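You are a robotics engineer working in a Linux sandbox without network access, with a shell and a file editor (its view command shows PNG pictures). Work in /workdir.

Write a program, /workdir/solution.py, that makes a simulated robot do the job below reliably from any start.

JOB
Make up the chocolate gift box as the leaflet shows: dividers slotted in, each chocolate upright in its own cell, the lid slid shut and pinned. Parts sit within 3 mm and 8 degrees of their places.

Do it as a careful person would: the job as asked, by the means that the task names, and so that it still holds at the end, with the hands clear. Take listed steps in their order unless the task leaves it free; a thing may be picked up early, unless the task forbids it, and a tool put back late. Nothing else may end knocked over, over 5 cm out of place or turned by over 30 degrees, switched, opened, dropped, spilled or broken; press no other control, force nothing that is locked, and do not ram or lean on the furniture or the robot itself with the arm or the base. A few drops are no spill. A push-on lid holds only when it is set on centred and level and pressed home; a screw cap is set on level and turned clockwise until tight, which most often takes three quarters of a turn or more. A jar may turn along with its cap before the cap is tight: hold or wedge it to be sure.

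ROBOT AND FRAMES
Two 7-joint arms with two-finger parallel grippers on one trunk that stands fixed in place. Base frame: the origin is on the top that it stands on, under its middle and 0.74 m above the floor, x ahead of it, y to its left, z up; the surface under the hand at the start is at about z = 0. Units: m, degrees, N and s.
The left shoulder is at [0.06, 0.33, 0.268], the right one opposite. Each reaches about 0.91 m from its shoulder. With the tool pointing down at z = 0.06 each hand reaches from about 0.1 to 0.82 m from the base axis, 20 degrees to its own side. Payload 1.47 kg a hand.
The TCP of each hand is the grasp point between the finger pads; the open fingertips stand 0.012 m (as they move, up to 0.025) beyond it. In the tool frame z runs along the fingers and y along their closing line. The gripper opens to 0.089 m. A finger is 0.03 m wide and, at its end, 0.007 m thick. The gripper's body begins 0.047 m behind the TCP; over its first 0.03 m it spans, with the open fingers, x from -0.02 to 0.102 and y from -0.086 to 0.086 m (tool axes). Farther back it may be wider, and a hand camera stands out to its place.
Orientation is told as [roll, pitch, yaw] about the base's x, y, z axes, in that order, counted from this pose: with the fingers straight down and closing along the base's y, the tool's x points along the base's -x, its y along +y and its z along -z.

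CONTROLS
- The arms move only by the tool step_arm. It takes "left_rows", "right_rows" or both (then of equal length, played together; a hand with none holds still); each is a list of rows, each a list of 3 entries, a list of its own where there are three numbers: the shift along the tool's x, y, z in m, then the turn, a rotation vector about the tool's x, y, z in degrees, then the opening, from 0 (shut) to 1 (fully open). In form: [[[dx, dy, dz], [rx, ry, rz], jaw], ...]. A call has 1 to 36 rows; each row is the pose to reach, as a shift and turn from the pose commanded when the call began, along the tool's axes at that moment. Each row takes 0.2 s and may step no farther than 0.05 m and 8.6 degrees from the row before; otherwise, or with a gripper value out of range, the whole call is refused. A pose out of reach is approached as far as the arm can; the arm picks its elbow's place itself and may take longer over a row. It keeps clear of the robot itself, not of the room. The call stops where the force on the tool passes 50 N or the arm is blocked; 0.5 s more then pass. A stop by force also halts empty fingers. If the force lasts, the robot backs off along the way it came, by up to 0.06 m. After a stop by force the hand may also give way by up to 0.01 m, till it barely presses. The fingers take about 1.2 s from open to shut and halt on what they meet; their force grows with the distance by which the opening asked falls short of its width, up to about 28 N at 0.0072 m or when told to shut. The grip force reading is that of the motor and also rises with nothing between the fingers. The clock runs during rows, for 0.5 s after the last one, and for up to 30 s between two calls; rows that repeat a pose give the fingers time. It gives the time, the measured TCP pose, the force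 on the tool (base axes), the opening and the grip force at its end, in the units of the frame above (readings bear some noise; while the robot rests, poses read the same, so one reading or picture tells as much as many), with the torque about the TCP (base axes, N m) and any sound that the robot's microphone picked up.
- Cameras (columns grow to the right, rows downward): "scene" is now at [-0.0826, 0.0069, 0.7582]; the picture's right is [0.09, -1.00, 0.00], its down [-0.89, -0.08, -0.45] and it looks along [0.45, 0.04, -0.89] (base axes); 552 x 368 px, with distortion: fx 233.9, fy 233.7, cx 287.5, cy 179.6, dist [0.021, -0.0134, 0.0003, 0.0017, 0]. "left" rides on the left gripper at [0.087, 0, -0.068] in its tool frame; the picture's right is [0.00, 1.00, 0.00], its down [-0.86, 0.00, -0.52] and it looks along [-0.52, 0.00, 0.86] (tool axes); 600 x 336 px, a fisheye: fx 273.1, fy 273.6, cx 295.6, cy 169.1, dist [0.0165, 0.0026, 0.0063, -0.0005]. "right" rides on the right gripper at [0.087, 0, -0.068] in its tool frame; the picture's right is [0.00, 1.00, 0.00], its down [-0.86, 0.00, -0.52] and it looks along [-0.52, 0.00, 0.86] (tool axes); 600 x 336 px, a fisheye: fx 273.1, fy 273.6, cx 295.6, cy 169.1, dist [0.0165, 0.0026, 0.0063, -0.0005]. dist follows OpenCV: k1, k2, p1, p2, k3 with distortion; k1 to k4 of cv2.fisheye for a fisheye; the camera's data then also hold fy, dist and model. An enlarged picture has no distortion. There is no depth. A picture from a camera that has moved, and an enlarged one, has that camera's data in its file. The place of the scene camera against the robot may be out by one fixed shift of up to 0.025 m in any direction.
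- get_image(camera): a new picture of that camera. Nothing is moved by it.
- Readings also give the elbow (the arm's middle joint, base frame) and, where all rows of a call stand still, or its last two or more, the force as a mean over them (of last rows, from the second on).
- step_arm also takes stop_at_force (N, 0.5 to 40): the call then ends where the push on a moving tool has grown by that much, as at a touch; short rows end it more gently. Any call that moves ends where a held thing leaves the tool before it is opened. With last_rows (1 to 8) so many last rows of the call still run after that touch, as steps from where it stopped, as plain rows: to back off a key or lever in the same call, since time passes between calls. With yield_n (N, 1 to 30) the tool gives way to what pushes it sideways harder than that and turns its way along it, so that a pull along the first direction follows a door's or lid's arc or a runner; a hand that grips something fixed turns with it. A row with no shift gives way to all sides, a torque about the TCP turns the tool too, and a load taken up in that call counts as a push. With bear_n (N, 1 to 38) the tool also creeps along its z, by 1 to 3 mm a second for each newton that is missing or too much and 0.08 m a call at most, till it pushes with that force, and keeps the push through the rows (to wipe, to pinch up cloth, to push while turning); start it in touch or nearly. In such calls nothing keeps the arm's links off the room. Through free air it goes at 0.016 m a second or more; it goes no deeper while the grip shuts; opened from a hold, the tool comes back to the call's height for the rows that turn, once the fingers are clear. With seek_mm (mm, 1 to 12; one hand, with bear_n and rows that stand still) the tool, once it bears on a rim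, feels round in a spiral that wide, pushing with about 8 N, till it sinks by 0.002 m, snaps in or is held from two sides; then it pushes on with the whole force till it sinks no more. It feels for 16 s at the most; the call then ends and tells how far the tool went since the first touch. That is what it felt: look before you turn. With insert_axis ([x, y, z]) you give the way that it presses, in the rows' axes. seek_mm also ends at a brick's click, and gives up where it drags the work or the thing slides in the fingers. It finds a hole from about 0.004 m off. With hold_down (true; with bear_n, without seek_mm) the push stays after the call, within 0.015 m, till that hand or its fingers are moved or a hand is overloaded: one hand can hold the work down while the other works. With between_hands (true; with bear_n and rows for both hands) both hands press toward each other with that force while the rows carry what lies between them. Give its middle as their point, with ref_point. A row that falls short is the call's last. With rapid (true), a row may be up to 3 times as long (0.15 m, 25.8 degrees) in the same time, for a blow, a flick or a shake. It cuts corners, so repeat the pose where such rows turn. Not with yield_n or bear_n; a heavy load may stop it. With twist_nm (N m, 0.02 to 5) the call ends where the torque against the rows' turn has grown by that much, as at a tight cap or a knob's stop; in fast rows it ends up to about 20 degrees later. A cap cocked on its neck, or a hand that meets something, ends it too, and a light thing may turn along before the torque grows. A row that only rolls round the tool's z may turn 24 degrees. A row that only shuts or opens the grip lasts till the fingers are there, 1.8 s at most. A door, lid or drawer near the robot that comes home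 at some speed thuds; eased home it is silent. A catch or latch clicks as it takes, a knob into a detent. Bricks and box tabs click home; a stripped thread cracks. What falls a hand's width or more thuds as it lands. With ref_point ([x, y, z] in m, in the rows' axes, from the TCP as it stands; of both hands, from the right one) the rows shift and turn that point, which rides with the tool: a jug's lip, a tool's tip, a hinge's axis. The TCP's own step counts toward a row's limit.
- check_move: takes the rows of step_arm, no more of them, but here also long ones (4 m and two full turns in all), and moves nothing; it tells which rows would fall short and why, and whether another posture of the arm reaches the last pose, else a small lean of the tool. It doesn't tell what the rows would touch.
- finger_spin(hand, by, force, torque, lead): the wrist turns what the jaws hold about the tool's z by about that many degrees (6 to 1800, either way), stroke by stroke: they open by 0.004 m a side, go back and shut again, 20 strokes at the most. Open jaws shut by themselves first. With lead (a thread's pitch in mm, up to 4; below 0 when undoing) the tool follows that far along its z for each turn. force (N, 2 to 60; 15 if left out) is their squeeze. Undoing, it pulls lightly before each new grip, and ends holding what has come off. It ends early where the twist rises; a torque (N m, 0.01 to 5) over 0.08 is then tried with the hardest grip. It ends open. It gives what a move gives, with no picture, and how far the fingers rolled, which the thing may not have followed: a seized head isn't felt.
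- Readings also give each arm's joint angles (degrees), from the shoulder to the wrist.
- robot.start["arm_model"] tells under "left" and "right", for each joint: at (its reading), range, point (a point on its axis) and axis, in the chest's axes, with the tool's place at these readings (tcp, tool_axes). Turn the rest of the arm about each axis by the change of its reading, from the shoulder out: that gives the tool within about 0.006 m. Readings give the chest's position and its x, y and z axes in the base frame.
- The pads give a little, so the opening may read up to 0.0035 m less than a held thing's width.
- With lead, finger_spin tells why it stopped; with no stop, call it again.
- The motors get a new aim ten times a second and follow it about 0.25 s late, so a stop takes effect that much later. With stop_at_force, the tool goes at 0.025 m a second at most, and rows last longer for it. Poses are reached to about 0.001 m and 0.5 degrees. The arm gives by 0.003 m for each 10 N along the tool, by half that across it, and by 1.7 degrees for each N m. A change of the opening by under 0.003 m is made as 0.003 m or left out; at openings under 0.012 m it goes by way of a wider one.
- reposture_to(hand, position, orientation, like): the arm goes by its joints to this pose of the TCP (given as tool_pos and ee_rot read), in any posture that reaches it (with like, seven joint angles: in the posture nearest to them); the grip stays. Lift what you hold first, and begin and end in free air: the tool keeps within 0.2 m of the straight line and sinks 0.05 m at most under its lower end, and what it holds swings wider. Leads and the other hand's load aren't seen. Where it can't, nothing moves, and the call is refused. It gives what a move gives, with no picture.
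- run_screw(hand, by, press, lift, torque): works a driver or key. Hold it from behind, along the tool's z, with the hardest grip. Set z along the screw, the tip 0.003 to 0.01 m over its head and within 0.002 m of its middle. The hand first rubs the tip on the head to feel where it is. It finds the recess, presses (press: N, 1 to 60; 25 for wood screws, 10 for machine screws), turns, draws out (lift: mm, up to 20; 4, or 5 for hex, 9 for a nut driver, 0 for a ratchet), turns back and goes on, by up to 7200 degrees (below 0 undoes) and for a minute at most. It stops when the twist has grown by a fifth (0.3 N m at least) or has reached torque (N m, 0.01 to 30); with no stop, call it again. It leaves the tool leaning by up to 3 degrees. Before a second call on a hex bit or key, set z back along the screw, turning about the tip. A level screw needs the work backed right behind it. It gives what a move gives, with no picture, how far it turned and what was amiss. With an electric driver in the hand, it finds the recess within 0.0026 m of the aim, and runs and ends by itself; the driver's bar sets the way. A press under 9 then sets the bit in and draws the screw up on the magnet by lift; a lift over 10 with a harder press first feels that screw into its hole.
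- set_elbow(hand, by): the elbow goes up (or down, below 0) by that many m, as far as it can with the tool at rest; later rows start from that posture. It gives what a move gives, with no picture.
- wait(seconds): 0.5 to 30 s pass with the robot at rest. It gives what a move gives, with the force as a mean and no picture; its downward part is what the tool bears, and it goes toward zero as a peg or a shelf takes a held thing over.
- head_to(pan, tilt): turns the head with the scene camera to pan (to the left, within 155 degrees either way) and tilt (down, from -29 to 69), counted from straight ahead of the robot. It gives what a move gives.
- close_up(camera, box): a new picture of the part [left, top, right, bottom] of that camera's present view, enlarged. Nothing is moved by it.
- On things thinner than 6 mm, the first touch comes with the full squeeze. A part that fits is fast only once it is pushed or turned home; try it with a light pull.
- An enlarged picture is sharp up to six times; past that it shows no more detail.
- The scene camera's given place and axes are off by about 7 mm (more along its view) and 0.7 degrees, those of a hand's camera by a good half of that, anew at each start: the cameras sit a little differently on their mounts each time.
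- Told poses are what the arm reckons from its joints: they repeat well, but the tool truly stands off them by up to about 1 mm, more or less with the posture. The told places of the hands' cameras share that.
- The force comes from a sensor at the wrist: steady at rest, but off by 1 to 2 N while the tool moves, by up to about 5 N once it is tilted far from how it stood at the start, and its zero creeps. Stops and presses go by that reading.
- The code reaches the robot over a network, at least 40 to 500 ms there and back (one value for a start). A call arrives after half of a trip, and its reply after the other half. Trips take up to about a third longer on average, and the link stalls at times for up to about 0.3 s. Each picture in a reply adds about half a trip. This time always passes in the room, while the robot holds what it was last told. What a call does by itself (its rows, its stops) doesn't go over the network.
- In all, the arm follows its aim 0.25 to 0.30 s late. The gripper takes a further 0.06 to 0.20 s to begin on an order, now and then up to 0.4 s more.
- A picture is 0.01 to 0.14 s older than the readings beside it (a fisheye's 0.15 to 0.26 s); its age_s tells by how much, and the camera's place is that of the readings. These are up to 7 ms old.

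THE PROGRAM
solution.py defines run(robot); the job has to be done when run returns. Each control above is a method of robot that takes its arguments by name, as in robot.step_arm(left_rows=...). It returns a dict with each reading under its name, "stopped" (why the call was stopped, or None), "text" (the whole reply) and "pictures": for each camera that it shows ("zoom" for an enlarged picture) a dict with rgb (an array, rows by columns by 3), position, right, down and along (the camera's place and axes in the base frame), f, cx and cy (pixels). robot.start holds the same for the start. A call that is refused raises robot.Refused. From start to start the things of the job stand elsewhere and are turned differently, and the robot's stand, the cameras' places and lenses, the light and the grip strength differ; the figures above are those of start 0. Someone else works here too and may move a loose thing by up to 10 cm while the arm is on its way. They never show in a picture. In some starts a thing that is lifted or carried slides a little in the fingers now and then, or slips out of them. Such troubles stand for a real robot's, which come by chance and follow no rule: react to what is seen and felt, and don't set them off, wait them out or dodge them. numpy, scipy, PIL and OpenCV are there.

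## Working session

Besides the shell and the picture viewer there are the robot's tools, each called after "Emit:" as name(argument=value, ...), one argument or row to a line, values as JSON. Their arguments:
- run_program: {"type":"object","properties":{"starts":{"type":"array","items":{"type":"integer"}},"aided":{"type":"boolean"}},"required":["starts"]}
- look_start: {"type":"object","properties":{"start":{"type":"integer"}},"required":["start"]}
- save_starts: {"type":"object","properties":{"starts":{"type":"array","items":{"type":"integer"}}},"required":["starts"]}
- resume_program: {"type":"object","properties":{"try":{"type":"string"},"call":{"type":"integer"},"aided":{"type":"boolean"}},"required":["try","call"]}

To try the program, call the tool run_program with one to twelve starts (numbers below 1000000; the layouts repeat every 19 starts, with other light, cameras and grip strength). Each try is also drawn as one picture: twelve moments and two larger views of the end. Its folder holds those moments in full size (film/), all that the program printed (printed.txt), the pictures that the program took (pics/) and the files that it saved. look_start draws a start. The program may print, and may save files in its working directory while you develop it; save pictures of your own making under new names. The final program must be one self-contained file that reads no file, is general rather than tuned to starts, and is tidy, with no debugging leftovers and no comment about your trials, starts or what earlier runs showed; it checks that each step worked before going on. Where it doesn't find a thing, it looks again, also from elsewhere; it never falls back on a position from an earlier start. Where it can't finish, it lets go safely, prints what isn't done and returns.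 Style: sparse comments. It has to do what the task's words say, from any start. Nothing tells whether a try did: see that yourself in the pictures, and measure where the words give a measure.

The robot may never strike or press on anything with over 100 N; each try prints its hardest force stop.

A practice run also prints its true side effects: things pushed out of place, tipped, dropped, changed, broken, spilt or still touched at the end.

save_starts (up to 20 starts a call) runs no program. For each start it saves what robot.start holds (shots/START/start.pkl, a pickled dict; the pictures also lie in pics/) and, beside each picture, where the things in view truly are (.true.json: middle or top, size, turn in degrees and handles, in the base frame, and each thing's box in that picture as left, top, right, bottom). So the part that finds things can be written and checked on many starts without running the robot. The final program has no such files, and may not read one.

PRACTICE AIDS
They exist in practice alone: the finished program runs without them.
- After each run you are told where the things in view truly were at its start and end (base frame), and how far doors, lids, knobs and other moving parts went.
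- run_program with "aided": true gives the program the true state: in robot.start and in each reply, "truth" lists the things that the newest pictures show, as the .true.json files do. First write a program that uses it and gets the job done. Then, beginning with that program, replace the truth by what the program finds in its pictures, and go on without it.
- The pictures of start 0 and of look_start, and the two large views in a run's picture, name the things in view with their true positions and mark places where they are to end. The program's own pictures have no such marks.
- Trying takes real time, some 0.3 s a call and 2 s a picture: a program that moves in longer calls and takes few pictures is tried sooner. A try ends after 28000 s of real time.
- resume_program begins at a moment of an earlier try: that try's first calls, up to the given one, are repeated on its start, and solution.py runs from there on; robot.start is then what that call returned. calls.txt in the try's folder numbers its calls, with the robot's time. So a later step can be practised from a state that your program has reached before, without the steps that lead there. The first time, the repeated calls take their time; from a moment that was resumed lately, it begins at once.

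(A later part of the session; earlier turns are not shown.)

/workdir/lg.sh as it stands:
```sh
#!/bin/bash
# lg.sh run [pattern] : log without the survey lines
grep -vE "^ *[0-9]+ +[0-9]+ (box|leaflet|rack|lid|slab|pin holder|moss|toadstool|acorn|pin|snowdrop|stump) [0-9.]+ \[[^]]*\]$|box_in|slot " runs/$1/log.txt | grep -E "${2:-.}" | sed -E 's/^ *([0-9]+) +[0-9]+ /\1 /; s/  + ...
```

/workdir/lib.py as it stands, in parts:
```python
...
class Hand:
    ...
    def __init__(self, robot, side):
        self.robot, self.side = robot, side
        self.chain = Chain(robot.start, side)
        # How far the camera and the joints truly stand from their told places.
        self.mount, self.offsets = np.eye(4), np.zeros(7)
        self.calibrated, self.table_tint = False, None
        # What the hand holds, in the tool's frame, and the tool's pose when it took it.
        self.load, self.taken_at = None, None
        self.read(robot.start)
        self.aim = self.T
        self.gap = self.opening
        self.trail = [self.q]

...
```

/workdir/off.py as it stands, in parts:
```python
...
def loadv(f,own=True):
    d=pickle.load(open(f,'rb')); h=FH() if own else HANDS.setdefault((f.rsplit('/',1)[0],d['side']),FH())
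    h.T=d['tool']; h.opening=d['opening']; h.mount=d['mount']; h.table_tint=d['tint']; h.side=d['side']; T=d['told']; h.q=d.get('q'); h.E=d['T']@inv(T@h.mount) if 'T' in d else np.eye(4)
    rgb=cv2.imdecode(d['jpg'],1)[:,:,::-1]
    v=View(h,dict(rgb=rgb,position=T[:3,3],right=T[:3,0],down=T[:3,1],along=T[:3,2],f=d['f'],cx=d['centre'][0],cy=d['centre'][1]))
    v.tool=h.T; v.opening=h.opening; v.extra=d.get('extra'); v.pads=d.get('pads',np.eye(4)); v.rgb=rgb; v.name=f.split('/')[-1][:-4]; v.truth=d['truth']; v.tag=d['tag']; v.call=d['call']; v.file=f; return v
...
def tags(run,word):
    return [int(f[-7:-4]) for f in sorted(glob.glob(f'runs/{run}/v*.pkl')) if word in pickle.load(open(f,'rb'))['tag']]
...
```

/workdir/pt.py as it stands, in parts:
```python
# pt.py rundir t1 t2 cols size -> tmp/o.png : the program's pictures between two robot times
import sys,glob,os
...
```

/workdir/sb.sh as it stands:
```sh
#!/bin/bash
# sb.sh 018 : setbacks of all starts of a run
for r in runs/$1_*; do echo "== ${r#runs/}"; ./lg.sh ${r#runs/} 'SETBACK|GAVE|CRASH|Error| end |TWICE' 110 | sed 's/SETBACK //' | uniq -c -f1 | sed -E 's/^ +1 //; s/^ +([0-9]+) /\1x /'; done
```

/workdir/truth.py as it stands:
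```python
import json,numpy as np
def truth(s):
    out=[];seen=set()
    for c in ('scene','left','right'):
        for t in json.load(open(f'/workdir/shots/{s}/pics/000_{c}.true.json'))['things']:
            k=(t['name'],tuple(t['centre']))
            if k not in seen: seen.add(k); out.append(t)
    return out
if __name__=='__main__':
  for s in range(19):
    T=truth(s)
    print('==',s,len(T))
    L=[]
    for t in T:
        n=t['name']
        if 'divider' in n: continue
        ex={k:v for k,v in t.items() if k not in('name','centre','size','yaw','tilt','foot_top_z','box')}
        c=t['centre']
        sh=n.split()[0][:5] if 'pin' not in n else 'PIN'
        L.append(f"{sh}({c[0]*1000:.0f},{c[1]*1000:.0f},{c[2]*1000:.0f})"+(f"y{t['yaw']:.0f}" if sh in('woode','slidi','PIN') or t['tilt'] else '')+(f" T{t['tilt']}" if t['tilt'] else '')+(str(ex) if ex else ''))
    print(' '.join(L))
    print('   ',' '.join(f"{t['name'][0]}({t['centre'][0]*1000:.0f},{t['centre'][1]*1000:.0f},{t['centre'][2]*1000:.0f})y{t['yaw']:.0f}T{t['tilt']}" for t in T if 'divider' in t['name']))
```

Emit:
run_program(
  starts=[270,271,272,273,274,275,276,277,278,279,280,281],
  aided=true,
)

```text
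start 270: the program ran to its end; ended at 1825 s after 1082 calls; force stops 0; side effects: none; picture: runs/043_start270/film.png
truly, at the start (base frame, m): wooden chocolate box middle [0.185, -0.104, 0.023], turned -88.0 degrees; long divider middle [0.116, -0.513, 0.019], turned -103.0 degrees; long divider middle [0.157, -0.522, 0.019], turned -103.0 degrees; short divider middle [0.198, -0.532, 0.019], turned -103.0 degrees; short divider middle [0.239, -0.541, 0.019], turned -103.0 degrees; moss chocolate middle [0.257, 0.198, 0.013], turned 136.0 degrees; toadstool chocolate middle [0.06, -0.08, 0.014], turned -132.0 degrees; stump chocolate middle [0.305, -0.023, 0.012], turned -11.0 degrees; snowdrop chocolate middle [0.32, 0.05, 0.011], turned -46.0 degrees; acorn chocolate middle [0.077, 0.046, 0.013], turned -85.0 degrees; moss chocolate middle [0.206, 0.153, 0.025], turned 111.0 degrees; toadstool chocolate middle [0.082, 0.095, 0.013], turned -83.0 degrees; stump chocolate middle [0.116, 0.237, 0.012], turned 151.0 degrees; snowdrop chocolate middle [0.068, -0.204, 0.014], turned 30.0 degrees; sliding lid middle [0.228, -0.306, 0.009], turned -89.0 degrees; toadstool lock pin middle [0.016, 0.189, 0.006], turned -143.0 degrees
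truly, at the end (base frame, m): wooden chocolate box middle [0.205, -0.103, 0.023], turned -83.0 degrees; long divider middle [0.227, -0.1, 0.015], turned -83.0 degrees; long divider middle [0.184, -0.105, 0.015], turned -83.0 degrees; short divider middle [0.208, -0.126, 0.015], turned -173.0 degrees; short divider middle [0.203, -0.079, 0.015], turned 7.0 degrees; moss chocolate middle [0.211, -0.149, 0.018], turned 137.0 degrees; toadstool chocolate middle [0.243, -0.052, 0.019], turned -159.0 degrees; stump chocolate middle [0.249, -0.098, 0.017], turned 5.0 degrees; snowdrop chocolate middle [0.2, -0.056, 0.019], turned -177.0 degrees; acorn chocolate middle [0.206, -0.103, 0.02], turned -39.0 degrees; moss chocolate middle [0.157, -0.061, 0.018], turned -57.0 degrees; toadstool chocolate middle [0.163, -0.108, 0.019], turned -133.0 degrees; stump chocolate middle [0.167, -0.155, 0.017], turned 169.0 degrees; snowdrop chocolate middle [0.254, -0.144, 0.019], turned -102.0 degrees; sliding lid middle [0.206, -0.106, 0.046], turned -83.0 degrees; toadstool lock pin middle [0.215, -0.177, 0.051], turned -156.0 degrees

start 271: the program ran to its end; ended at 1737 s after 1056 calls; force stops 0; side effects: none; picture: runs/043_start271/film.png
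truly, at the start (base frame, m): wooden chocolate box middle [0.283, -0.075, 0.023], turned -85.0 degrees; long divider middle [0.364, -0.492, 0.019], turned -65.0 degrees; long divider middle [0.402, -0.474, 0.019], turned -65.0 degrees; short divider middle [0.44, -0.457, 0.019], turned -65.0 degrees; short divider middle [0.478, -0.439, 0.019], turned -65.0 degrees; moss chocolate middle [0.399, 0.242, 0.013], turned -108.0 degrees; toadstool chocolate middle [0.41, 0.18, 0.014], turned -115.0 degrees; stump chocolate middle [0.187, 0.19, 0.012], turned -107.0 degrees; snowdrop chocolate middle [0.403, 0.019, 0.011], turned 48.0 degrees; acorn chocolate middle [0.157, -0.028, 0.015], turned 146.0 degrees; moss chocolate middle [0.355, 0.191, 0.025], turned -36.0 degrees; toadstool chocolate middle [0.347, 0.364, 0.014], turned -169.0 degrees; stump chocolate middle [0.407, -0.172, 0.012], turned 124.0 degrees; snowdrop chocolate middle [0.151, -0.186, 0.014], turned -172.0 degrees; sliding lid middle [0.295, -0.26, 0.009], turned -93.0 degrees; toadstool lock pin middle [0.117, 0.223, 0.006], turned -79.0 degrees
truly, at the end (base frame, m): wooden chocolate box middle [0.284, -0.075, 0.023], turned -85.0 degrees; long divider middle [0.306, -0.073, 0.015], turned -85.0 degrees; long divider middle [0.262, -0.077, 0.015], turned -85.0 degrees; short divider middle [0.287, -0.098, 0.015], turned 5.0 degrees; short divider middle [0.282, -0.052, 0.015], turned 5.0 degrees; moss chocolate middle [0.288, -0.121, 0.018], turned -63.0 degrees; toadstool chocolate middle [0.241, -0.079, 0.019], turned -113.0 degrees; stump chocolate middle [0.245, -0.126, 0.017], turned -32.0 degrees; snowdrop chocolate middle [0.332, -0.117, 0.019], turned -67.0 degrees; acorn chocolate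 middle [0.284, -0.075, 0.02], turned -164.0 degrees; moss chocolate middle [0.237, -0.033, 0.018], turned -56.0 degrees; toadstool chocolate middle [0.323, -0.024, 0.019], turned 53.0 degrees; stump chocolate middle [0.328, -0.071, 0.017], turned 103.0 degrees; snowdrop chocolate middle [0.28, -0.029, 0.019], turned 88.0 degrees; sliding lid middle [0.284, -0.077, 0.046], turned -84.0 degrees; toadstool lock pin middle [0.291, -0.149, 0.051], turned -107.0 degrees

start 272: the program ran to its end; ended at 1488 s after 819 calls; force stops 0; side effects: none; picture: runs/043_start272/film.png
truly, at the start (base frame, m): wooden chocolate box middle [0.365, -0.025, 0.023], turned -94.0 degrees; long divider middle [0.188, -0.44, 0.019], turned -62.0 degrees; long divider middle [0.225, -0.42, 0.019], turned -62.0 degrees; short divider middle [0.262, -0.4, 0.019], turned -62.0 degrees; short divider middle [0.299, -0.38, 0.019], turned -62.0 degrees; moss chocolate middle [0.404, 0.331, 0.013], turned 59.0 degrees; toadstool chocolate middle [0.245, 0.22, 0.014], turned 90.0 degrees; stump chocolate middle [0.235, 0.029, 0.012], turned 116.0 degrees; snowdrop chocolate middle [0.361, 0.235, 0.026], turned -6.0 degrees; acorn chocolate middle [0.308, 0.242, 0.027], turned 119.0 degrees; moss chocolate middle [0.245, 0.102, 0.013], turned 1.0 degrees; toadstool chocolate middle [0.461, 0.1, 0.014], turned -174.0 degrees; stump chocolate middle [0.38, 0.409, 0.012], turned 33.0 degrees; snowdrop chocolate middle [0.473, 0.266, 0.014], turned 150.0 degrees; sliding lid middle [0.243, -0.205, 0.009], turned -89.0 degrees; toadstool lock pin middle [0.302, 0.387, 0.006], turned 107.0 degrees
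truly, at the end (base frame, m): wooden chocolate box middle [0.364, -0.024, 0.023], turned -93.0 degrees; long divider middle [0.386, -0.025, 0.015], turned -93.0 degrees; long divider middle [0.342, -0.023, 0.015], turned -94.0 degrees; short divider middle [0.363, -0.048, 0.015], turned -3.0 degrees; short divider middle [0.365, -0.001, 0.015], turned -4.0 degrees; moss chocolate middle [0.324, 0.025, 0.018], turned 15.0 degrees; toadstool chocolate middle [0.321, -0.022, 0.019], turned -114.0 degrees; stump chocolate middle [0.318, -0.067, 0.017], turned -148.0 degrees; snowdrop chocolate middle [0.368, 0.023, 0.019], turned -61.0 degrees; acorn chocolate middle [0.364, -0.024, 0.02], turned 158.0 degrees; moss chocolate middle [0.362, -0.069, 0.018], turned 71.0 degrees; toadstool chocolate middle [0.41, 0.021, 0.019], turned 37.0 degrees; stump chocolate middle [0.407, -0.027, 0.017], turned -85.0 degrees; snowdrop chocolate middle [0.404, -0.073, 0.019], turned -70.0 degrees; sliding lid middle [0.364, -0.026, 0.046], turned -93.0 degrees; toadstool lock pin middle [0.36, -0.098, 0.051], turned -71.0 degrees

start 273: the program ran to its end; ended at 1343 s after 716 calls; force stops 0; side effects: none; picture: runs/043_start273/film.png
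truly, at the start (base frame, m): wooden chocolate box middle [0.368, -0.041, 0.023], turned -91.0 degrees; long divider middle [0.313, -0.453, 0.019], turned -79.0 degrees; long divider middle [0.354, -0.445, 0.019], turned -79.0 degrees; short divider middle [0.395, -0.437, 0.019], turned -79.0 degrees; short divider middle [0.437, -0.429, 0.019], turned -79.0 degrees; moss chocolate middle [0.24, 0.119, 0.013], turned 167.0 degrees; toadstool chocolate middle [0.463, 0.243, 0.014], turned -46.0 degrees; stump chocolate middle [0.199, 0.276, 0.012], turned 124.0 degrees; snowdrop chocolate middle [0.425, 0.292, 0.014], turned -7.0 degrees; acorn chocolate middle [0.218, 0.025, 0.015], turned 149.0 degrees; moss chocolate middle [0.445, 0.346, 0.013], turned -162.0 degrees; toadstool chocolate middle [0.384, 0.397, 0.014], turned 41.0 degrees; stump chocolate middle [0.253, 0.361, 0.012], turned -110.0 degrees; snowdrop chocolate middle [0.47, 0.075, 0.014], turned 155.0 degrees; sliding lid middle [0.394, -0.241, 0.009], turned -68.0 degrees; toadstool lock pin middle [0.357, 0.3, 0.006], turned 76.0 degrees
truly, at the end (base frame, m): wooden chocolate box middle [0.368, -0.042, 0.023], turned -91.0 degrees; long divider middle [0.39, -0.042, 0.015], turned -91.0 degrees; long divider middle [0.346, -0.041, 0.015], turned -91.0 degrees; short divider middle [0.368, -0.065, 0.015], turned -1.0 degrees; short divider middle [0.369, -0.018, 0.015], turned -1.0 degrees; moss chocolate middle [0.326, 0.006, 0.018], turned -36.0 degrees; toadstool chocolate middle [0.325, -0.041, 0.019], turned -59.0 degrees; stump chocolate middle [0.413, -0.043, 0.017], turned -16.0 degrees; snowdrop chocolate middle [0.411, -0.089, 0.019], turned 72.0 degrees; acorn chocolate middle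 [0.369, -0.041, 0.02], turned -141.0 degrees; moss chocolate middle [0.368, -0.088, 0.018], turned 90.0 degrees; toadstool chocolate middle [0.413, 0.003, 0.019], turned -112.0 degrees; stump chocolate middle [0.325, -0.087, 0.017], turned -90.0 degrees; snowdrop chocolate middle [0.37, 0.005, 0.019], turned 107.0 degrees; sliding lid middle [0.368, -0.044, 0.046], turned -91.0 degrees; toadstool lock pin middle [0.366, -0.116, 0.051], turned -91.0 degrees

start 274: the program ran to its end; ended at 470 s after 235 calls; force stops 0; side effects: none; picture: runs/043_start274/film.png
truly, at the start (base frame, m): wooden chocolate box middle [0.373, -0.045, 0.023], turned -90.0 degrees; long divider middle [0.186, -0.418, 0.019], turned -76.0 degrees; long divider middle [0.226, -0.408, 0.019], turned -76.0 degrees; short divider middle [0.267, -0.398, 0.019], turned -76.0 degrees; short divider middle [0.308, -0.387, 0.019], turned -76.0 degrees; moss chocolate middle [0.309, 0.131, 0.025], turned -132.0 degrees; toadstool chocolate middle [0.476, 0.168, 0.014], turned 121.0 degrees; stump chocolate middle [0.357, 0.402, 0.012], turned -97.0 degrees; snowdrop chocolate middle [0.474, 0.083, 0.014], turned -68.0 degrees; acorn chocolate middle [0.205, -0.063, 0.015], turned -93.0 degrees; moss chocolate middle [0.322, 0.219, 0.025], turned 179.0 degrees; toadstool chocolate middle [0.279, 0.35, 0.014], turned -63.0 degrees; stump chocolate middle [0.468, 0.296, 0.012], turned -15.0 degrees; snowdrop chocolate middle [0.238, 0.25, 0.014], turned -20.0 degrees; sliding lid middle [0.335, -0.225, 0.009], turned -90.0 degrees; toadstool lock pin middle [0.4, 0.374, 0.03], turned -16.0 degrees
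truly, at the end (base frame, m): wooden chocolate box middle [0.373, -0.045, 0.023], turned -90.0 degrees; long divider middle [0.186, -0.418, 0.019], turned -76.0 degrees; long divider middle [0.226, -0.408, 0.019], turned -76.0 degrees; short divider middle [0.267, -0.398, 0.019], turned -76.0 degrees; short divider middle [0.308, -0.387, 0.019], turned -76.0 degrees; moss chocolate middle [0.309, 0.131, 0.025], turned -132.0 degrees; toadstool chocolate middle [0.476, 0.168, 0.014], turned 121.0 degrees; stump chocolate middle [0.357, 0.402, 0.012], turned -97.0 degrees; snowdrop chocolate middle [0.474, 0.083, 0.014], turned -68.0 degrees; acorn chocolate middle [0.205, -0.063, 0.015], turned -93.0 degrees; moss chocolate middle [0.322, 0.219, 0.025], turned 179.0 degrees; toadstool chocolate middle [0.279, 0.35, 0.014], turned -63.0 degrees; stump chocolate middle [0.468, 0.296, 0.012], turned -15.0 degrees; snowdrop chocolate middle [0.238, 0.25, 0.014], turned -20.0 degrees; sliding lid middle [0.335, -0.225, 0.009], turned -90.0 degrees; toadstool lock pin middle [0.4, 0.374, 0.03], turned -16.0 degrees

start 275: the program ran to its end; ended at 1430 s after 864 calls; force stops 0; side effects: none; picture: runs/043_start275/film.png
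truly, at the start (base frame, m): wooden chocolate box middle [0.348, -0.026, 0.023], turned -90.0 degrees; long divider middle [0.337, -0.401, 0.019], turned -116.0 degrees; long divider middle [0.374, -0.42, 0.019], turned -116.0 degrees; short divider middle [0.412, -0.438, 0.019], turned -116.0 degrees; short divider middle [0.45, -0.456, 0.019], turned -116.0 degrees; moss chocolate middle [0.455, 0.181, 0.015], turned 31.0 degrees; toadstool chocolate middle [0.324, 0.421, 0.014], turned -104.0 degrees; stump chocolate middle [0.237, -0.075, 0.012], turned -138.0 degrees; snowdrop chocolate middle [0.461, -0.064, 0.014], turned 101.0 degrees; acorn chocolate middle [0.214, 0.278, 0.015], turned -27.0 degrees; moss chocolate middle [0.331, 0.094, 0.025], turned 115.0 degrees; toadstool chocolate middle [0.412, 0.344, 0.014], turned -83.0 degrees; stump chocolate middle [0.461, -0.137, 0.012], turned -59.0 degrees; snowdrop chocolate middle [0.204, -0.011, 0.014], turned 75.0 degrees; sliding lid middle [0.298, -0.222, 0.009], turned 24.0 degrees; toadstool lock pin middle [0.163, 0.231, 0.006], turned -173.0 degrees
truly, at the end (base frame, m): wooden chocolate box middle [0.348, -0.024, 0.023], turned -90.0 degrees; long divider middle [0.37, -0.024, 0.015], turned -90.0 degrees; long divider middle [0.326, -0.024, 0.015], turned -90.0 degrees; short divider middle [0.348, -0.048, 0.015], turned 0.0 degrees; short divider middle [0.348, -0.001, 0.015], turned 0.0 degrees; moss chocolate middle [0.348, -0.07, 0.018], turned 111.0 degrees; toadstool chocolate middle [0.392, 0.022, 0.019], turned 103.0 degrees; stump chocolate middle [0.305, -0.071, 0.017], turned -90.0 degrees; snowdrop chocolate middle [0.348, 0.022, 0.019], turned 49.0 degrees; acorn chocolate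 middle [0.348, -0.025, 0.02], turned -37.0 degrees; moss chocolate middle [0.304, 0.021, 0.018], turned 148.0 degrees; toadstool chocolate middle [0.305, -0.024, 0.019], turned -143.0 degrees; stump chocolate middle [0.392, -0.024, 0.017], turned -19.0 degrees; snowdrop chocolate middle [0.391, -0.071, 0.019], turned 144.0 degrees; sliding lid middle [0.348, -0.027, 0.046], turned -90.0 degrees; toadstool lock pin middle [0.348, -0.098, 0.051], turned -130.0 degrees

start 276: the program ran to its end; ended at 1793 s after 961 calls; force stops 0; side effects: none; picture: runs/043_start276/film.png
truly, at the start (base frame, m): wooden chocolate box middle [0.348, -0.026, 0.023], turned -90.0 degrees; long divider middle [0.343, -0.468, 0.019], turned -61.0 degrees; long divider middle [0.38, -0.448, 0.019], turned -61.0 degrees; short divider middle [0.416, -0.427, 0.019], turned -61.0 degrees; short divider middle [0.453, -0.407, 0.019], turned -61.0 degrees; moss chocolate middle [0.46, 0.122, 0.013], turned 139.0 degrees; toadstool chocolate middle [0.422, 0.327, 0.014], turned 118.0 degrees; stump chocolate middle [0.453, -0.025, 0.012], turned 4.0 degrees; snowdrop chocolate middle [0.488, 0.23, 0.014], turned -77.0 degrees; acorn chocolate middle [0.285, 0.383, 0.015], turned -127.0 degrees; moss chocolate middle [0.466, 0.027, 0.013], turned -29.0 degrees; toadstool chocolate middle [0.405, 0.068, 0.013], turned -175.0 degrees; stump chocolate middle [0.357, 0.267, 0.024], turned -54.0 degrees; snowdrop chocolate middle [0.221, 0.266, 0.014], turned -78.0 degrees; sliding lid middle [0.397, -0.244, 0.009], turned -87.0 degrees; toadstool lock pin middle [0.211, -0.033, 0.006], turned -145.0 degrees
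truly, at the end (base frame, m): wooden chocolate box middle [0.349, -0.026, 0.023], turned -90.0 degrees; long divider middle [0.371, -0.026, 0.015], turned 90.0 degrees; long divider middle [0.327, -0.026, 0.015], turned -90.0 degrees; short divider middle [0.349, -0.049, 0.015], turned 0.0 degrees; short divider middle [0.349, -0.003, 0.015], turned 0.0 degrees; moss chocolate middle [0.348, -0.074, 0.018], turned 50.0 degrees; toadstool chocolate middle [0.393, 0.02, 0.019], turned -19.0 degrees; stump chocolate middle [0.305, -0.072, 0.017], turned 18.0 degrees; snowdrop chocolate middle [0.392, -0.073, 0.019], turned -74.0 degrees; acorn chocolate middle [0.349, -0.027, 0.02], turned -141.0 degrees; moss chocolate middle [0.306, 0.02, 0.018], turned -144.0 degrees; toadstool chocolate middle [0.305, -0.026, 0.019], turned 9.0 degrees; stump chocolate middle [0.392, -0.026, 0.017], turned -99.0 degrees; snowdrop chocolate middle [0.349, 0.02, 0.019], turned -153.0 degrees; sliding lid middle [0.349, -0.028, 0.046], turned -90.0 degrees; toadstool lock pin middle [0.349, -0.101, 0.051], turned 8.0 degrees

start 277: the program ran to its end; ended at 567 s after 257 calls; force stops 0; side effects: none; picture: runs/043_start277/film.png
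truly, at the start (base frame, m): wooden chocolate box middle [0.278, -0.129, 0.023], turned -98.0 degrees; long divider middle [0.143, -0.546, 0.019], turned -68.0 degrees; long divider middle [0.182, -0.53, 0.019], turned -68.0 degrees; short divider middle [0.221, -0.514, 0.019], turned -68.0 degrees; short divider middle [0.259, -0.498, 0.019], turned -68.0 degrees; moss chocolate middle [0.238, 0.313, 0.013], turned 18.0 degrees; toadstool chocolate middle [0.348, 0.054, 0.014], turned 21.0 degrees; stump chocolate middle [0.271, 0.132, 0.024], turned 100.0 degrees; snowdrop chocolate middle [0.126, 0.178, 0.014], turned 135.0 degrees; acorn chocolate middle [0.101, -0.092, 0.015], turned -31.0 degrees; moss chocolate middle [0.141, -0.174, 0.013], turned -169.0 degrees; toadstool chocolate middle [0.318, -0.033, 0.013], turned -4.0 degrees; stump chocolate middle [0.363, 0.198, 0.012], turned -167.0 degrees; snowdrop chocolate middle [0.191, 0.15, 0.026], turned 27.0 degrees; sliding lid middle [0.242, -0.328, 0.009], turned -97.0 degrees; toadstool lock pin middle [0.324, 0.358, 0.006], turned -151.0 degrees
truly, at the end (base frame, m): wooden chocolate box middle [0.278, -0.129, 0.023], turned -98.0 degrees; long divider middle [0.143, -0.546, 0.019], turned -68.0 degrees; long divider middle [0.182, -0.53, 0.019], turned -68.0 degrees; short divider middle [0.221, -0.514, 0.019], turned -68.0 degrees; short divider middle [0.259, -0.498, 0.019], turned -68.0 degrees; moss chocolate middle [0.238, 0.313, 0.013], turned 18.0 degrees; toadstool chocolate middle [0.348, 0.054, 0.014], turned 21.0 degrees; stump chocolate middle [0.271, 0.132, 0.024], turned 100.0 degrees; snowdrop chocolate middle [0.126, 0.178, 0.014], turned 135.0 degrees; moss chocolate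 middle [0.141, -0.174, 0.013], turned -169.0 degrees; toadstool chocolate middle [0.318, -0.033, 0.013], turned -4.0 degrees; stump chocolate middle [0.363, 0.198, 0.012], turned -167.0 degrees; snowdrop chocolate middle [0.191, 0.15, 0.026], turned 27.0 degrees; sliding lid middle [0.242, -0.328, 0.009], turned -97.0 degrees; toadstool lock pin middle [0.324, 0.358, 0.006], turned -151.0 degrees; divider rack middle [0.201, -0.522, 0.008], turned -68.0 degrees

start 278: the program ran to its end; ended at 1195 s after 694 calls; force stops 0; side effects: none; picture: runs/043_start278/film.png
truly, at the start (base frame, m): wooden chocolate box middle [0.354, -0.027, 0.023], turned -88.0 degrees; long divider middle [0.186, -0.402, 0.019], turned -82.0 degrees; long divider middle [0.228, -0.396, 0.019], turned -82.0 degrees; short divider middle [0.269, -0.391, 0.019], turned -82.0 degrees; short divider middle [0.311, -0.385, 0.019], turned -82.0 degrees; moss chocolate middle [0.282, 0.355, 0.013], turned -87.0 degrees; toadstool chocolate middle [0.296, 0.187, 0.026], turned -1.0 degrees; stump chocolate middle [0.384, 0.103, 0.024], turned -117.0 degrees; snowdrop chocolate middle [0.478, -0.111, 0.014], turned -161.0 degrees; acorn chocolate middle [0.476, 0.266, 0.015], turned 175.0 degrees; moss chocolate middle [0.238, 0.001, 0.013], turned -61.0 degrees; toadstool chocolate middle [0.359, 0.268, 0.026], turned -96.0 degrees; stump chocolate middle [0.237, 0.198, 0.012], turned 105.0 degrees; snowdrop chocolate middle [0.458, 0.178, 0.014], turned 91.0 degrees; sliding lid middle [0.346, -0.209, 0.009], turned -93.0 degrees; toadstool lock pin middle [0.435, 0.343, 0.006], turned -38.0 degrees
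truly, at the end (base frame, m): wooden chocolate box middle [0.354, -0.026, 0.023], turned -88.0 degrees; long divider middle [0.376, -0.026, 0.015], turned -88.0 degrees; long divider middle [0.332, -0.027, 0.015], turned -88.0 degrees; short divider middle [0.355, -0.05, 0.015], turned 2.0 degrees; short divider middle [0.353, -0.003, 0.015], turned 2.0 degrees; moss chocolate middle [0.356, -0.074, 0.018], turned -174.0 degrees; toadstool chocolate middle [0.396, 0.022, 0.019], turned 72.0 degrees; stump chocolate middle [0.399, -0.025, 0.017], turned -174.0 degrees; snowdrop chocolate middle [0.399, -0.071, 0.019], turned -92.0 degrees; acorn chocolate middle [0.354, -0.026, 0.02], turned 58.0 degrees; moss chocolate middle [0.309, 0.018, 0.018], turned 7.0 degrees; toadstool chocolate middle [0.31, -0.029, 0.019], turned 167.0 degrees; stump chocolate middle [0.312, -0.076, 0.017], turned -34.0 degrees; snowdrop chocolate middle [0.353, 0.02, 0.019], turned 8.0 degrees; sliding lid middle [0.354, -0.028, 0.046], turned -88.0 degrees; toadstool lock pin middle [0.357, -0.101, 0.051], turned -116.0 degrees

start 279: the program ran to its end; ended at 1625 s after 824 calls; force stops 0; side effects: none; picture: runs/043_start279/film.png
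truly, at the start (base frame, m): wooden chocolate box middle [0.301, -0.231, 0.023], turned -90.0 degrees; long divider middle [0.296, -0.599, 0.019], turned -101.0 degrees; long divider middle [0.337, -0.607, 0.019], turned -101.0 degrees; short divider middle [0.378, -0.615, 0.019], turned -101.0 degrees; short divider middle [0.419, -0.623, 0.019], turned -101.0 degrees; moss chocolate middle [0.214, 0.049, 0.025], turned 9.0 degrees; toadstool chocolate middle [0.35, 0.19, 0.014], turned 10.0 degrees; stump chocolate middle [0.418, -0.103, 0.012], turned -91.0 degrees; snowdrop chocolate middle [0.169, -0.311, 0.014], turned 77.0 degrees; acorn chocolate middle [0.144, -0.243, 0.015], turned -50.0 degrees; moss chocolate middle [0.417, 0.129, 0.013], turned -6.0 degrees; toadstool chocolate middle [0.209, 0.139, 0.014], turned -46.0 degrees; stump chocolate middle [0.418, 0.0, 0.012], turned -105.0 degrees; snowdrop chocolate middle [0.368, 0.036, 0.026], turned -171.0 degrees; sliding lid middle [0.317, -0.422, 0.009], turned -99.0 degrees; toadstool lock pin middle [0.267, 0.195, 0.006], turned 49.0 degrees
truly, at the end (base frame, m): wooden chocolate box middle [0.3, -0.229, 0.023], turned -90.0 degrees; long divider middle [0.322, -0.229, 0.015], turned -90.0 degrees; long divider middle [0.278, -0.229, 0.015], turned -90.0 degrees; short divider middle [0.301, -0.253, 0.015], turned 0.0 degrees; short divider middle [0.3, -0.206, 0.015], turned 0.0 degrees; moss chocolate middle [0.257, -0.183, 0.018], turned 23.0 degrees; toadstool chocolate middle [0.344, -0.183, 0.019], turned -91.0 degrees; stump chocolate middle [0.256, -0.275, 0.017], turned -88.0 degrees; snowdrop chocolate middle [0.3, -0.183, 0.019], turned 59.0 degrees; acorn chocolate middle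 [0.301, -0.229, 0.02], turned 169.0 degrees; moss chocolate middle [0.3, -0.276, 0.018], turned -45.0 degrees; toadstool chocolate middle [0.258, -0.23, 0.019], turned -82.0 degrees; stump chocolate middle [0.344, -0.228, 0.017], turned -125.0 degrees; snowdrop chocolate middle [0.344, -0.276, 0.019], turned 1.0 degrees; sliding lid middle [0.301, -0.231, 0.046], turned -90.0 degrees; toadstool lock pin middle [0.3, -0.303, 0.051], turned 10.0 degrees

start 280: the program ran to its end; ended at 459 s after 234 calls; force stops 0; side effects: none; picture: runs/043_start280/film.png
truly, at the start (base frame, m): wooden chocolate box middle [0.347, 0.057, 0.023], turned -91.0 degrees; long divider middle [0.325, -0.32, 0.019], turned -110.0 degrees; long divider middle [0.364, -0.334, 0.019], turned -110.0 degrees; short divider middle [0.404, -0.348, 0.019], turned -110.0 degrees; short divider middle [0.443, -0.362, 0.019], turned -110.0 degrees; moss chocolate middle [0.309, 0.425, 0.014], turned 93.0 degrees; toadstool chocolate middle [0.469, 0.052, 0.014], turned 30.0 degrees; stump chocolate middle [0.264, 0.403, 0.012], turned 1.0 degrees; snowdrop chocolate middle [0.474, 0.166, 0.014], turned 179.0 degrees; acorn chocolate middle [0.312, 0.212, 0.027], turned -135.0 degrees; moss chocolate middle [0.462, 0.249, 0.013], turned -86.0 degrees; toadstool chocolate middle [0.37, 0.507, 0.014], turned 141.0 degrees; stump chocolate middle [0.231, 0.1, 0.012], turned -175.0 degrees; snowdrop chocolate middle [0.229, 0.233, 0.011], turned 41.0 degrees; sliding lid middle [0.392, -0.13, 0.009], turned -78.0 degrees; toadstool lock pin middle [0.185, 0.39, 0.006], turned 16.0 degrees
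truly, at the end (base frame, m): wooden chocolate box middle [0.347, 0.057, 0.023], turned -91.0 degrees; long divider middle [0.325, -0.32, 0.019], turned -110.0 degrees; long divider middle [0.364, -0.334, 0.019], turned -110.0 degrees; short divider middle [0.404, -0.348, 0.019], turned -110.0 degrees; short divider middle [0.443, -0.362, 0.019], turned -110.0 degrees; moss chocolate middle [0.31, 0.424, 0.014], turned 93.0 degrees; toadstool chocolate middle [0.469, 0.052, 0.014], turned 30.0 degrees; stump chocolate middle [0.264, 0.403, 0.012], turned 1.0 degrees; snowdrop chocolate middle [0.474, 0.166, 0.014], turned 179.0 degrees; acorn chocolate middle [0.312, 0.212, 0.027], turned -135.0 degrees; moss chocolate middle [0.462, 0.249, 0.013], turned -86.0 degrees; toadstool chocolate middle [0.37, 0.507, 0.014], turned 141.0 degrees; stump chocolate middle [0.231, 0.1, 0.012], turned -175.0 degrees; snowdrop chocolate middle [0.229, 0.233, 0.011], turned 41.0 degrees; sliding lid middle [0.392, -0.13, 0.009], turned -78.0 degrees; toadstool lock pin middle [0.185, 0.39, 0.006], turned 16.0 degrees

start 281: the program ran to its end; ended at 2030 s after 976 calls; force stops 0; side effects: none; picture: runs/043_start281/film.png
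truly, at the start (base frame, m): wooden chocolate box middle [0.344, -0.032, 0.023], turned -83.0 degrees; long divider middle [0.259, -0.417, 0.019], turned -93.0 degrees; long divider middle [0.301, -0.419, 0.019], turned -93.0 degrees; short divider middle [0.343, -0.421, 0.019], turned -93.0 degrees; short divider middle [0.385, -0.423, 0.019], turned -93.0 degrees; moss chocolate middle [0.36, 0.244, 0.025], turned -72.0 degrees; toadstool chocolate middle [0.398, 0.4, 0.014], turned 151.0 degrees; stump chocolate middle [0.2, 0.1, 0.012], turned 8.0 degrees; snowdrop chocolate middle [0.344, 0.409, 0.014], turned 40.0 degrees; acorn chocolate middle [0.225, -0.082, 0.015], turned 92.0 degrees; moss chocolate middle [0.203, 0.284, 0.013], turned 157.0 degrees; toadstool chocolate middle [0.473, 0.055, 0.014], turned 9.0 degrees; stump chocolate middle [0.416, 0.149, 0.017], turned 138.0 degrees; snowdrop chocolate middle [0.19, 0.028, 0.014], turned -157.0 degrees; sliding lid middle [0.392, -0.223, 0.009], turned -94.0 degrees; toadstool lock pin middle [0.554, 0.317, 0.006], turned -4.0 degrees
truly, at the end (base frame, m): wooden chocolate box middle [0.344, -0.031, 0.023], turned -83.0 degrees; long divider middle [0.322, -0.034, 0.015], turned -83.0 degrees; long divider middle [0.365, -0.028, 0.015], turned -83.0 degrees; short divider middle [0.347, -0.054, 0.015], turned 7.0 degrees; short divider middle [0.34, -0.008, 0.015], turned 7.0 degrees; moss chocolate middle [0.295, 0.01, 0.018], turned -89.0 degrees; toadstool chocolate middle [0.3, -0.036, 0.019], turned -165.0 degrees; stump chocolate middle [0.387, -0.026, 0.017], turned -2.0 degrees; snowdrop chocolate middle [0.338, 0.015, 0.019], turned 20.0 degrees; acorn chocolate middle [0.344, -0.031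, 0.02], turned 137.0 degrees; moss chocolate middle [0.35, -0.077, 0.018], turned 164.0 degrees; toadstool chocolate middle [0.381, 0.02, 0.019], turned -83.0 degrees; stump chocolate middle [0.306, -0.083, 0.017], turned 26.0 degrees; snowdrop chocolate middle [0.392, -0.071, 0.019], turned 61.0 degrees; sliding lid middle [0.344, -0.033, 0.046], turned -83.0 degrees; toadstool lock pin middle [0.353, -0.105, 0.051], turned -131.0 degrees
```

```bash
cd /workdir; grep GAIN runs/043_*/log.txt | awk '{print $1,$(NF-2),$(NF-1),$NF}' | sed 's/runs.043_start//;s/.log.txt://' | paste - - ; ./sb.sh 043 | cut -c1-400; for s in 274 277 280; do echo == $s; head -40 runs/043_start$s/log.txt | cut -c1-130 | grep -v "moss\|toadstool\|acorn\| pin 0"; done
```

```text
270 right 133.0 1	270 left 240.0 1
271 right 116.0 1.72	271 left 139.0 1.55
272 right 123.0 1.75	272 left 148.0 1.0
273 right 129.0 1.47	273 left 165.0 1.21
274 right 139.0 1.44	274 left 181.0 1.19
275 right 123.0 1.0	275 left 178.0 1.29
276 right 122.0 0.61	276 left 146.0 0.58
277 right 129.0 1.55	277 left 148.0 1.45
278 right 120.0 0.62	278 left 151.0 0.56
279 right 128.0 1.56	279 left 127.0 1.69
280 right 143.0 1.5	280 left 219.0 1.0
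281 right 123.0 1.54	281 left 141.0 1.42
== 043_start270
62 the box is not where it was. 
300 LOOK TWICE {'snowdrop': 11, 'acorn': -1, 'stump': 1}
1276 the toadstool slipped out of the fingers. 
1342 LOOK TWICE {'snowdrop': 2, 'stump': 1}
1825 end done 15
== 043_start271
224 LOOK TWICE {'snowdrop': 10, 'acorn': 1}
241 the box is not where it was. 
324 LOOK TWICE {'snowdrop': 4, 'acorn': 1}
994 the moss cannot be made out where it was seen. 
1040 LOOK TWICE {'snowdrop': 2}
1176 the left hand finds no free way. 
1736 end done 15
== 043_start272
4x 116 the box is not where it was. 
383 LOOK TWICE {'snowdrop': 1, 'stump': 1}
834 the snowdrop is not where it should be. 
1488 end done 15
== 043_start273
1343 end done 15
== 043_start274
4x 112 the box is not where it was. 
315 the right camera's pictures of the box disagree. 
366 the box is not where it was. 
419 the right camera's pictures of the box disagree. 
464 the box is not where it was. 
470 end NOT DONE 0
== 043_start275
207 LOOK TWICE {'snowdrop': 12}
643 the snowdrop cannot be made out where it was seen. 
698 LOOK TWICE {'snowdrop': 6}
1430 end done 15
== 043_start276
240 the long divider slipped out of the fingers. 
357 neither hand can get at the long divider. 
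415 LOOK TWICE {'snowdrop': 1}
796 the snowdrop is not where it should be. 
1333 the toadstool slipped out of the fingers. 
1793 end done 15
== 043_start277
6x 131 the right camera's pictures of the box disagree. 
498 the box is not where it was. 
561 the right camera's pictures of the box disagree. 
567 end NOT DONE 0
== 043_start278
1068 the pin slipped out of the fingers. 
1195 end done 15
== 043_start279
243 LOOK TWICE {'moss': 2, 'snowdrop': 5}
593 the snowdrop cannot be made out where it was seen. 
1624 end done 15
== 043_start280
8x 97 the box is not where it was. 
459 end NOT DONE 0
== 043_start281
6x 153 the box is not where it was. 
599 LOOK TWICE {'moss': 1, 'snowdrop': 4}
617 the box is not where it was. 
678 LOOK TWICE {'moss': 2}
2029 end done 15
== 274
   0    0 /workdir/runs/043_start274 [0.5617, 0.3385, 0.2461]
   0    0 STEP long divider [ 0. 22.] 
   7   12 GAIN right 139.0 1.44
  12   21 GAIN left 181.0 1.19
  42   57 box 0.81 [380.   -49.85  90.  ]
  42   58 leaflet 2.55 [540.   -82.51   1.  ]
  42   58 rack 0.85 [ 252.   -408.94  105.  ]
  42   59 lid 1.08 [ 341.05 -228.    -90.  ]
  42   60 slab 0.85 [348.   173.16   0.  ]
  42   60 pin holder 0.35 [412.83 354.49   0.  ]
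  42   62 stump 0.86 [462. 298.]
  42   62 stump 0.65 [354. 400.]
  42   63 snowdrop 0.63 [404. 346.]
  42   64 snowdrop 0.88 [468.  84.]
  42   65 snowdrop 0.88 [240. 254.]
  42   65 snowdrop 0.65 [ 40. 560.]
  42   66 snowdrop 0.59 [312. 560.]
  42   66 snowdrop 0.59 [342. 560.]
  42   66 snowdrop 0.57 [366. 544.]
  42   67 snowdrop 0.54 [ 70. 560.]
  42   67 snowdrop 0.56 [ 48. 534.]
  42   67 snowdrop 0.54 [100. 560.]
  42   68 snowdrop 0.53 [130. 560.]
  42   68 snowdrop 0.59 [160. 560.]
  42   69 snowdrop 0.54 [190. 560.]
  60   91 box_in 0.9 [0.69 0.43 0.86 0.43]
  68  113 box_in 0.89 [0.71 0.36 0.87 0.39]
  78  136 box_in 0.91 [0.68 0.42 0.85 0.43]
  78  137 cal worst 1.6
  94  155 cal worst 1.8
  95  156 cal left [ 1.63 -0.47 -7.19 -0.17 -0.08  0.07] [-0.    0.01  0.05  0.06  0.04 -0.05 -0.03] [371.9  -45.3  -90.09]
  95  157 box 0.93 [380.   -49.85  90.  ]
  95  160 leaflet 2.6 [540.   -82.51   0.  ]
== 277
   0    0 /workdir/runs/043_start277 [0.4527, 0.0966, 0.254]
   0    0 STEP long divider [ 0. 22.] 
   8    8 GAIN right 129.0 1.55
  13   15 GAIN left 148.0 1.45
  44   59 box 0.8 [ 280. -133.   82.]
  44   61 leaflet 2.68 [ 416.   -146.49   -3.  ]
  44   61 rack 0.85 [ 200.94 -525.94  112.  ]
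  44   64 lid 1.1 [ 242.11 -329.    -97.  ]
  44   64 slab 0.85 [248.  87.   0.]
  44   64 pin holder 0.31 [251.58 227.57   0.  ]
  44   67 stump 0.87 [366. 199.]
  44   67 stump 0.86 [272. 135.]
  44   67 stump 0.53 [256. 217.]
  44   67 snowdrop 0.49 [236. 243.]
  44   67 snowdrop 0.42 [194. 155.]
  44   68 snowdrop 0.86 [126. 181.]
  44   68 snowdrop 0.63 [ 142. -449.]
  44   68 snowdrop 0.53 [  0. -99.]
  44   69 snowdrop 0.52 [270. 453.]
  44   69 snowdrop 0.58 [244. 465.]
  44   69 snowdrop 0.53 [214. 465.]
  63   88 box_in 0.91 [0.69 0.44 0.85 0.4 ]
  72  103 box_in 0.91 [0.67 0.38 0.83 0.4 ]
  78  117 box_in 0.88 [0.7  0.35 0.89 0.34]
  78  118 cal worst 1.4
  95  137 cal worst 1.4
  97  138 cal left [-0.59  0.28  5.46 -0.2  -0.07 -0.08] [ 0.    0.02 -0.12  0.03  0.03 -0.06  0.01] [ 279.52 -128.98  -98.03]
  97  139 box 0.81 [ 280.   -129.77   82.  ]
  97  141 leaflet 2.7 [ 413.49 -149.     -3.  ]
  97  142 rack 0.85 [ 200.94 -525.94  112.  ]
  97  145 lid 1.1 [ 242.11 -329.    -97.  ]
  97  145 slab 0.89 [248.    85.84   0.  ]
  97  146 pin holder 0.31 [247.58 226.32   0.  ]
== 280
   0    0 /workdir/runs/043_start280 [0.3506, 0.3019, 0.3417]
   0    0 STEP long divider [ 0. 22.] 
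   6   17 GAIN right 143.0 1.5
  11   28 GAIN left 219.0 1.0
  35   65 box 0.74 [348.    58.15  90.  ]
  35   67 leaflet 2.65 [513.49  92.     1.  ]
  35   68 rack 0.85 [ 387.06 -344.94   70.  ]
  35   70 lid 1.08 [ 396. -132.  -78.]
  35   71 slab 0.9 [349.16 289.16   0.  ]
  35   71 pin holder 0.86 [348.83 432.42   0.  ]
  35   75 stump 0.9 [265. 406.]
  35   75 stump 0.89 [231. 104.]
  35   76 snowdrop 0.72 [237. 234.]
  35   76 snowdrop 0.53 [469. 170.]
  35   78 snowdrop 0.6 [233.   6.]
  35   79 snowdrop 0.58 [99.  4.]
  35   79 snowdrop 0.52 [203.   6.]
  35   80 snowdrop 0.55 [173.   6.]
  35   81 snowdrop 0.54 [219. -20.]
  35   81 snowdrop 0.52 [143.   6.]
  45  108 box_in 0.91 [0.7  0.39 0.84 0.38]
  53  131 box_in 0.91 [0.67 0.39 0.82 0.4 ]
  62  149 box_in 0.92 [0.68 0.43 0.84 0.43]
  62  150 cal worst 1.4
  77  173 cal worst 1.5
  78  175 cal left [-0.37 -0.11  1.14 -0.44  0.02  0.21] [-0.   -0.07 -0.    0.04  0.01  0.02 -0.04] [347.14  56.51 -90.77]
  78  176 box 0.84 [348.    54.92  91.  ]
  78  181 leaflet 2.73 [512.    90.51   1.  ]
  78  182 rack 0.85 [ 387.06 -344.94   70.  ]
  78  186 lid 1.08 [ 396. -132.  -78.]
  78  187 slab 0.91 [348.   285.16   0.  ]
  78  188 pin holder 0.86 [348.42 428.83   0.  ]
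```

```bash
cd /workdir && for s in 270 272 274 277 280 281; do echo == $s; grep "box_in\|cal worst\|SETBACK" runs/043_start$s/log.txt | head -16 | cut -c1-90 | tail -n +$([ $s = 270 ] && echo 1 || echo 6) | head -9; done; cat > tmp/x.py <<'E'
from off import *
ims=[]
for s in (270,272,274,277,280,281):
    r=f'043_start{s}'; t=tags(r,'calibrate'); t=t[:5] if s==270 else t[6:11]
    row=[]
    for k in t:
        v=loadv(f'runs/{r}/v{k:03d}.pkl'); im=cv2.resize(v.rgb[:,:,::-1],(230,230),interpolation=cv2.INTER_AREA); cv2.putText(im,f'{s} {k} {v.hand.side[0]} {np.median(v.rgb.max(2)):.0f}',(4,14),0,.5,(0,0,255),1); row.append(im)
    ims.append(np.vstack(row))
cv2.imwrite('tmp/o.png',np.hstack(ims))
E
PYTHONPATH=. python3 tmp/x.py
```

```text
== 270
  62   91 box_in 0.79 [0.37 0.31 0.44 0.41]
  62   91 SETBACK the box is not where it was. 
 118  180 box_in 0.88 [0.65 0.38 0.81 0.39]
 127  195 box_in 0.86 [0.62 0.38 0.86 0.42]
 134  212 box_in 0.87 [0.66 0.35 0.84 0.29]
 134  213 cal worst 1.2
 152  231 cal worst 1.4
 172  279 box_in 0.9 [0.68 0.38 0.83 0.32]
 178  293 box_in 0.9 [0.69 0.38 0.84 0.4 ]
== 272
 116  182 box_in 0.79 [0.35 0.38 0.36 0.37]
 116  182 SETBACK the box is not where it was. 
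 159  265 box_in 0.76 [0.4  0.33 0.49 0.45]
 159  265 SETBACK the box is not where it was. 
 203  336 box_in 0.91 [0.65 0.41 0.81 0.39]
 210  347 box_in 0.9 [0.68 0.44 0.82 0.39]
 220  359 box_in 0.83 [0.41 0.33 0.48 0.42]
 220  359 SETBACK the box is not where it was. 
 264  414 box_in 0.9 [0.68 0.35 0.82 0.42]
== 274
 112  205 box_in 0.84 [0.43 0.38 0.47 0.37]
 112  205 SETBACK the box is not where it was. 
 154  268 box_in 0.84 [0.37 0.4  0.49 0.38]
 154  268 SETBACK the box is not where it was. 
 193  331 box_in 0.92 [0.65 0.4  0.82 0.4 ]
 201  343 box_in 0.79 [0.45 0.42 0.52 0.35]
 209  356 box_in 0.85 [0.4  0.37 0.48 0.41]
 209  356 SETBACK the box is not where it was. 
 250  415 box_in 0.91 [0.66 0.39 0.81 0.41]
== 277
 112  172 box_in 0.75 [0.69 0.34 0.85 0.43]
 120  194 box_in 0.9 [0.71 0.46 0.86 0.44]
 131  212 box_in 0.86 [0.42 0.35 0.53 0.42]
 131  213 cal worst 29.5
 131  213 SETBACK the right camera's pictures of the box disagree. 
 179  308 box_in 0.9 [0.7  0.46 0.87 0.46]
 187  325 box_in 0.76 [0.47 0.44 0.85 0.41]
 197  338 box_in 0.73 [0.44 0.36 0.51 0.38]
 197  338 cal worst 31.2
== 280
  97  240 box_in 0.85 [0.42 0.38 0.47 0.4 ]
  97  240 SETBACK the box is not where it was. 
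 138  318 box_in 0.81 [0.4  0.35 0.48 0.35]
 138  318 SETBACK the box is not where it was. 
 183  399 box_in 0.85 [0.45 0.38 0.49 0.33]
 183  399 SETBACK the box is not where it was. 
 226  470 box_in 0.84 [0.42 0.36 0.48 0.38]
 226  470 SETBACK the box is not where it was. 
 267  537 box_in 0.82 [0.41 0.36 0.48 0.4 ]
== 281
 131  192 box_in 0.87 [0.66 0.33 0.79 0.39]
 141  212 box_in 0.89 [0.65 0.35 0.83 0.35]
 153  231 box_in 0.83 [0.4  0.35 0.44 0.37]
 153  231 SETBACK the box is not where it was. 
 204  319 box_in 0.81 [0.37 0.33 0.48 0.31]
 204  319 SETBACK the box is not where it was. 
 252  390 box_in 0.9 [0.64 0.32 0.8  0.37]
 260  401 box_in 0.79 [0.67 0.38 0.83 0.34]
 270  417 box_in 0.83 [0.41 0.3  0.44 0.35]Traceback (most recent call last):
  File "/workdir/tmp/x.py", line 1, in <module>
    from off import *
  File "/workdir/off.py", line 1, in <module>
    from lib import *
  File "/workdir/lib.py", line 10, in <module>
    import cv2
ModuleNotFoundError: No module named 'cv2'
```

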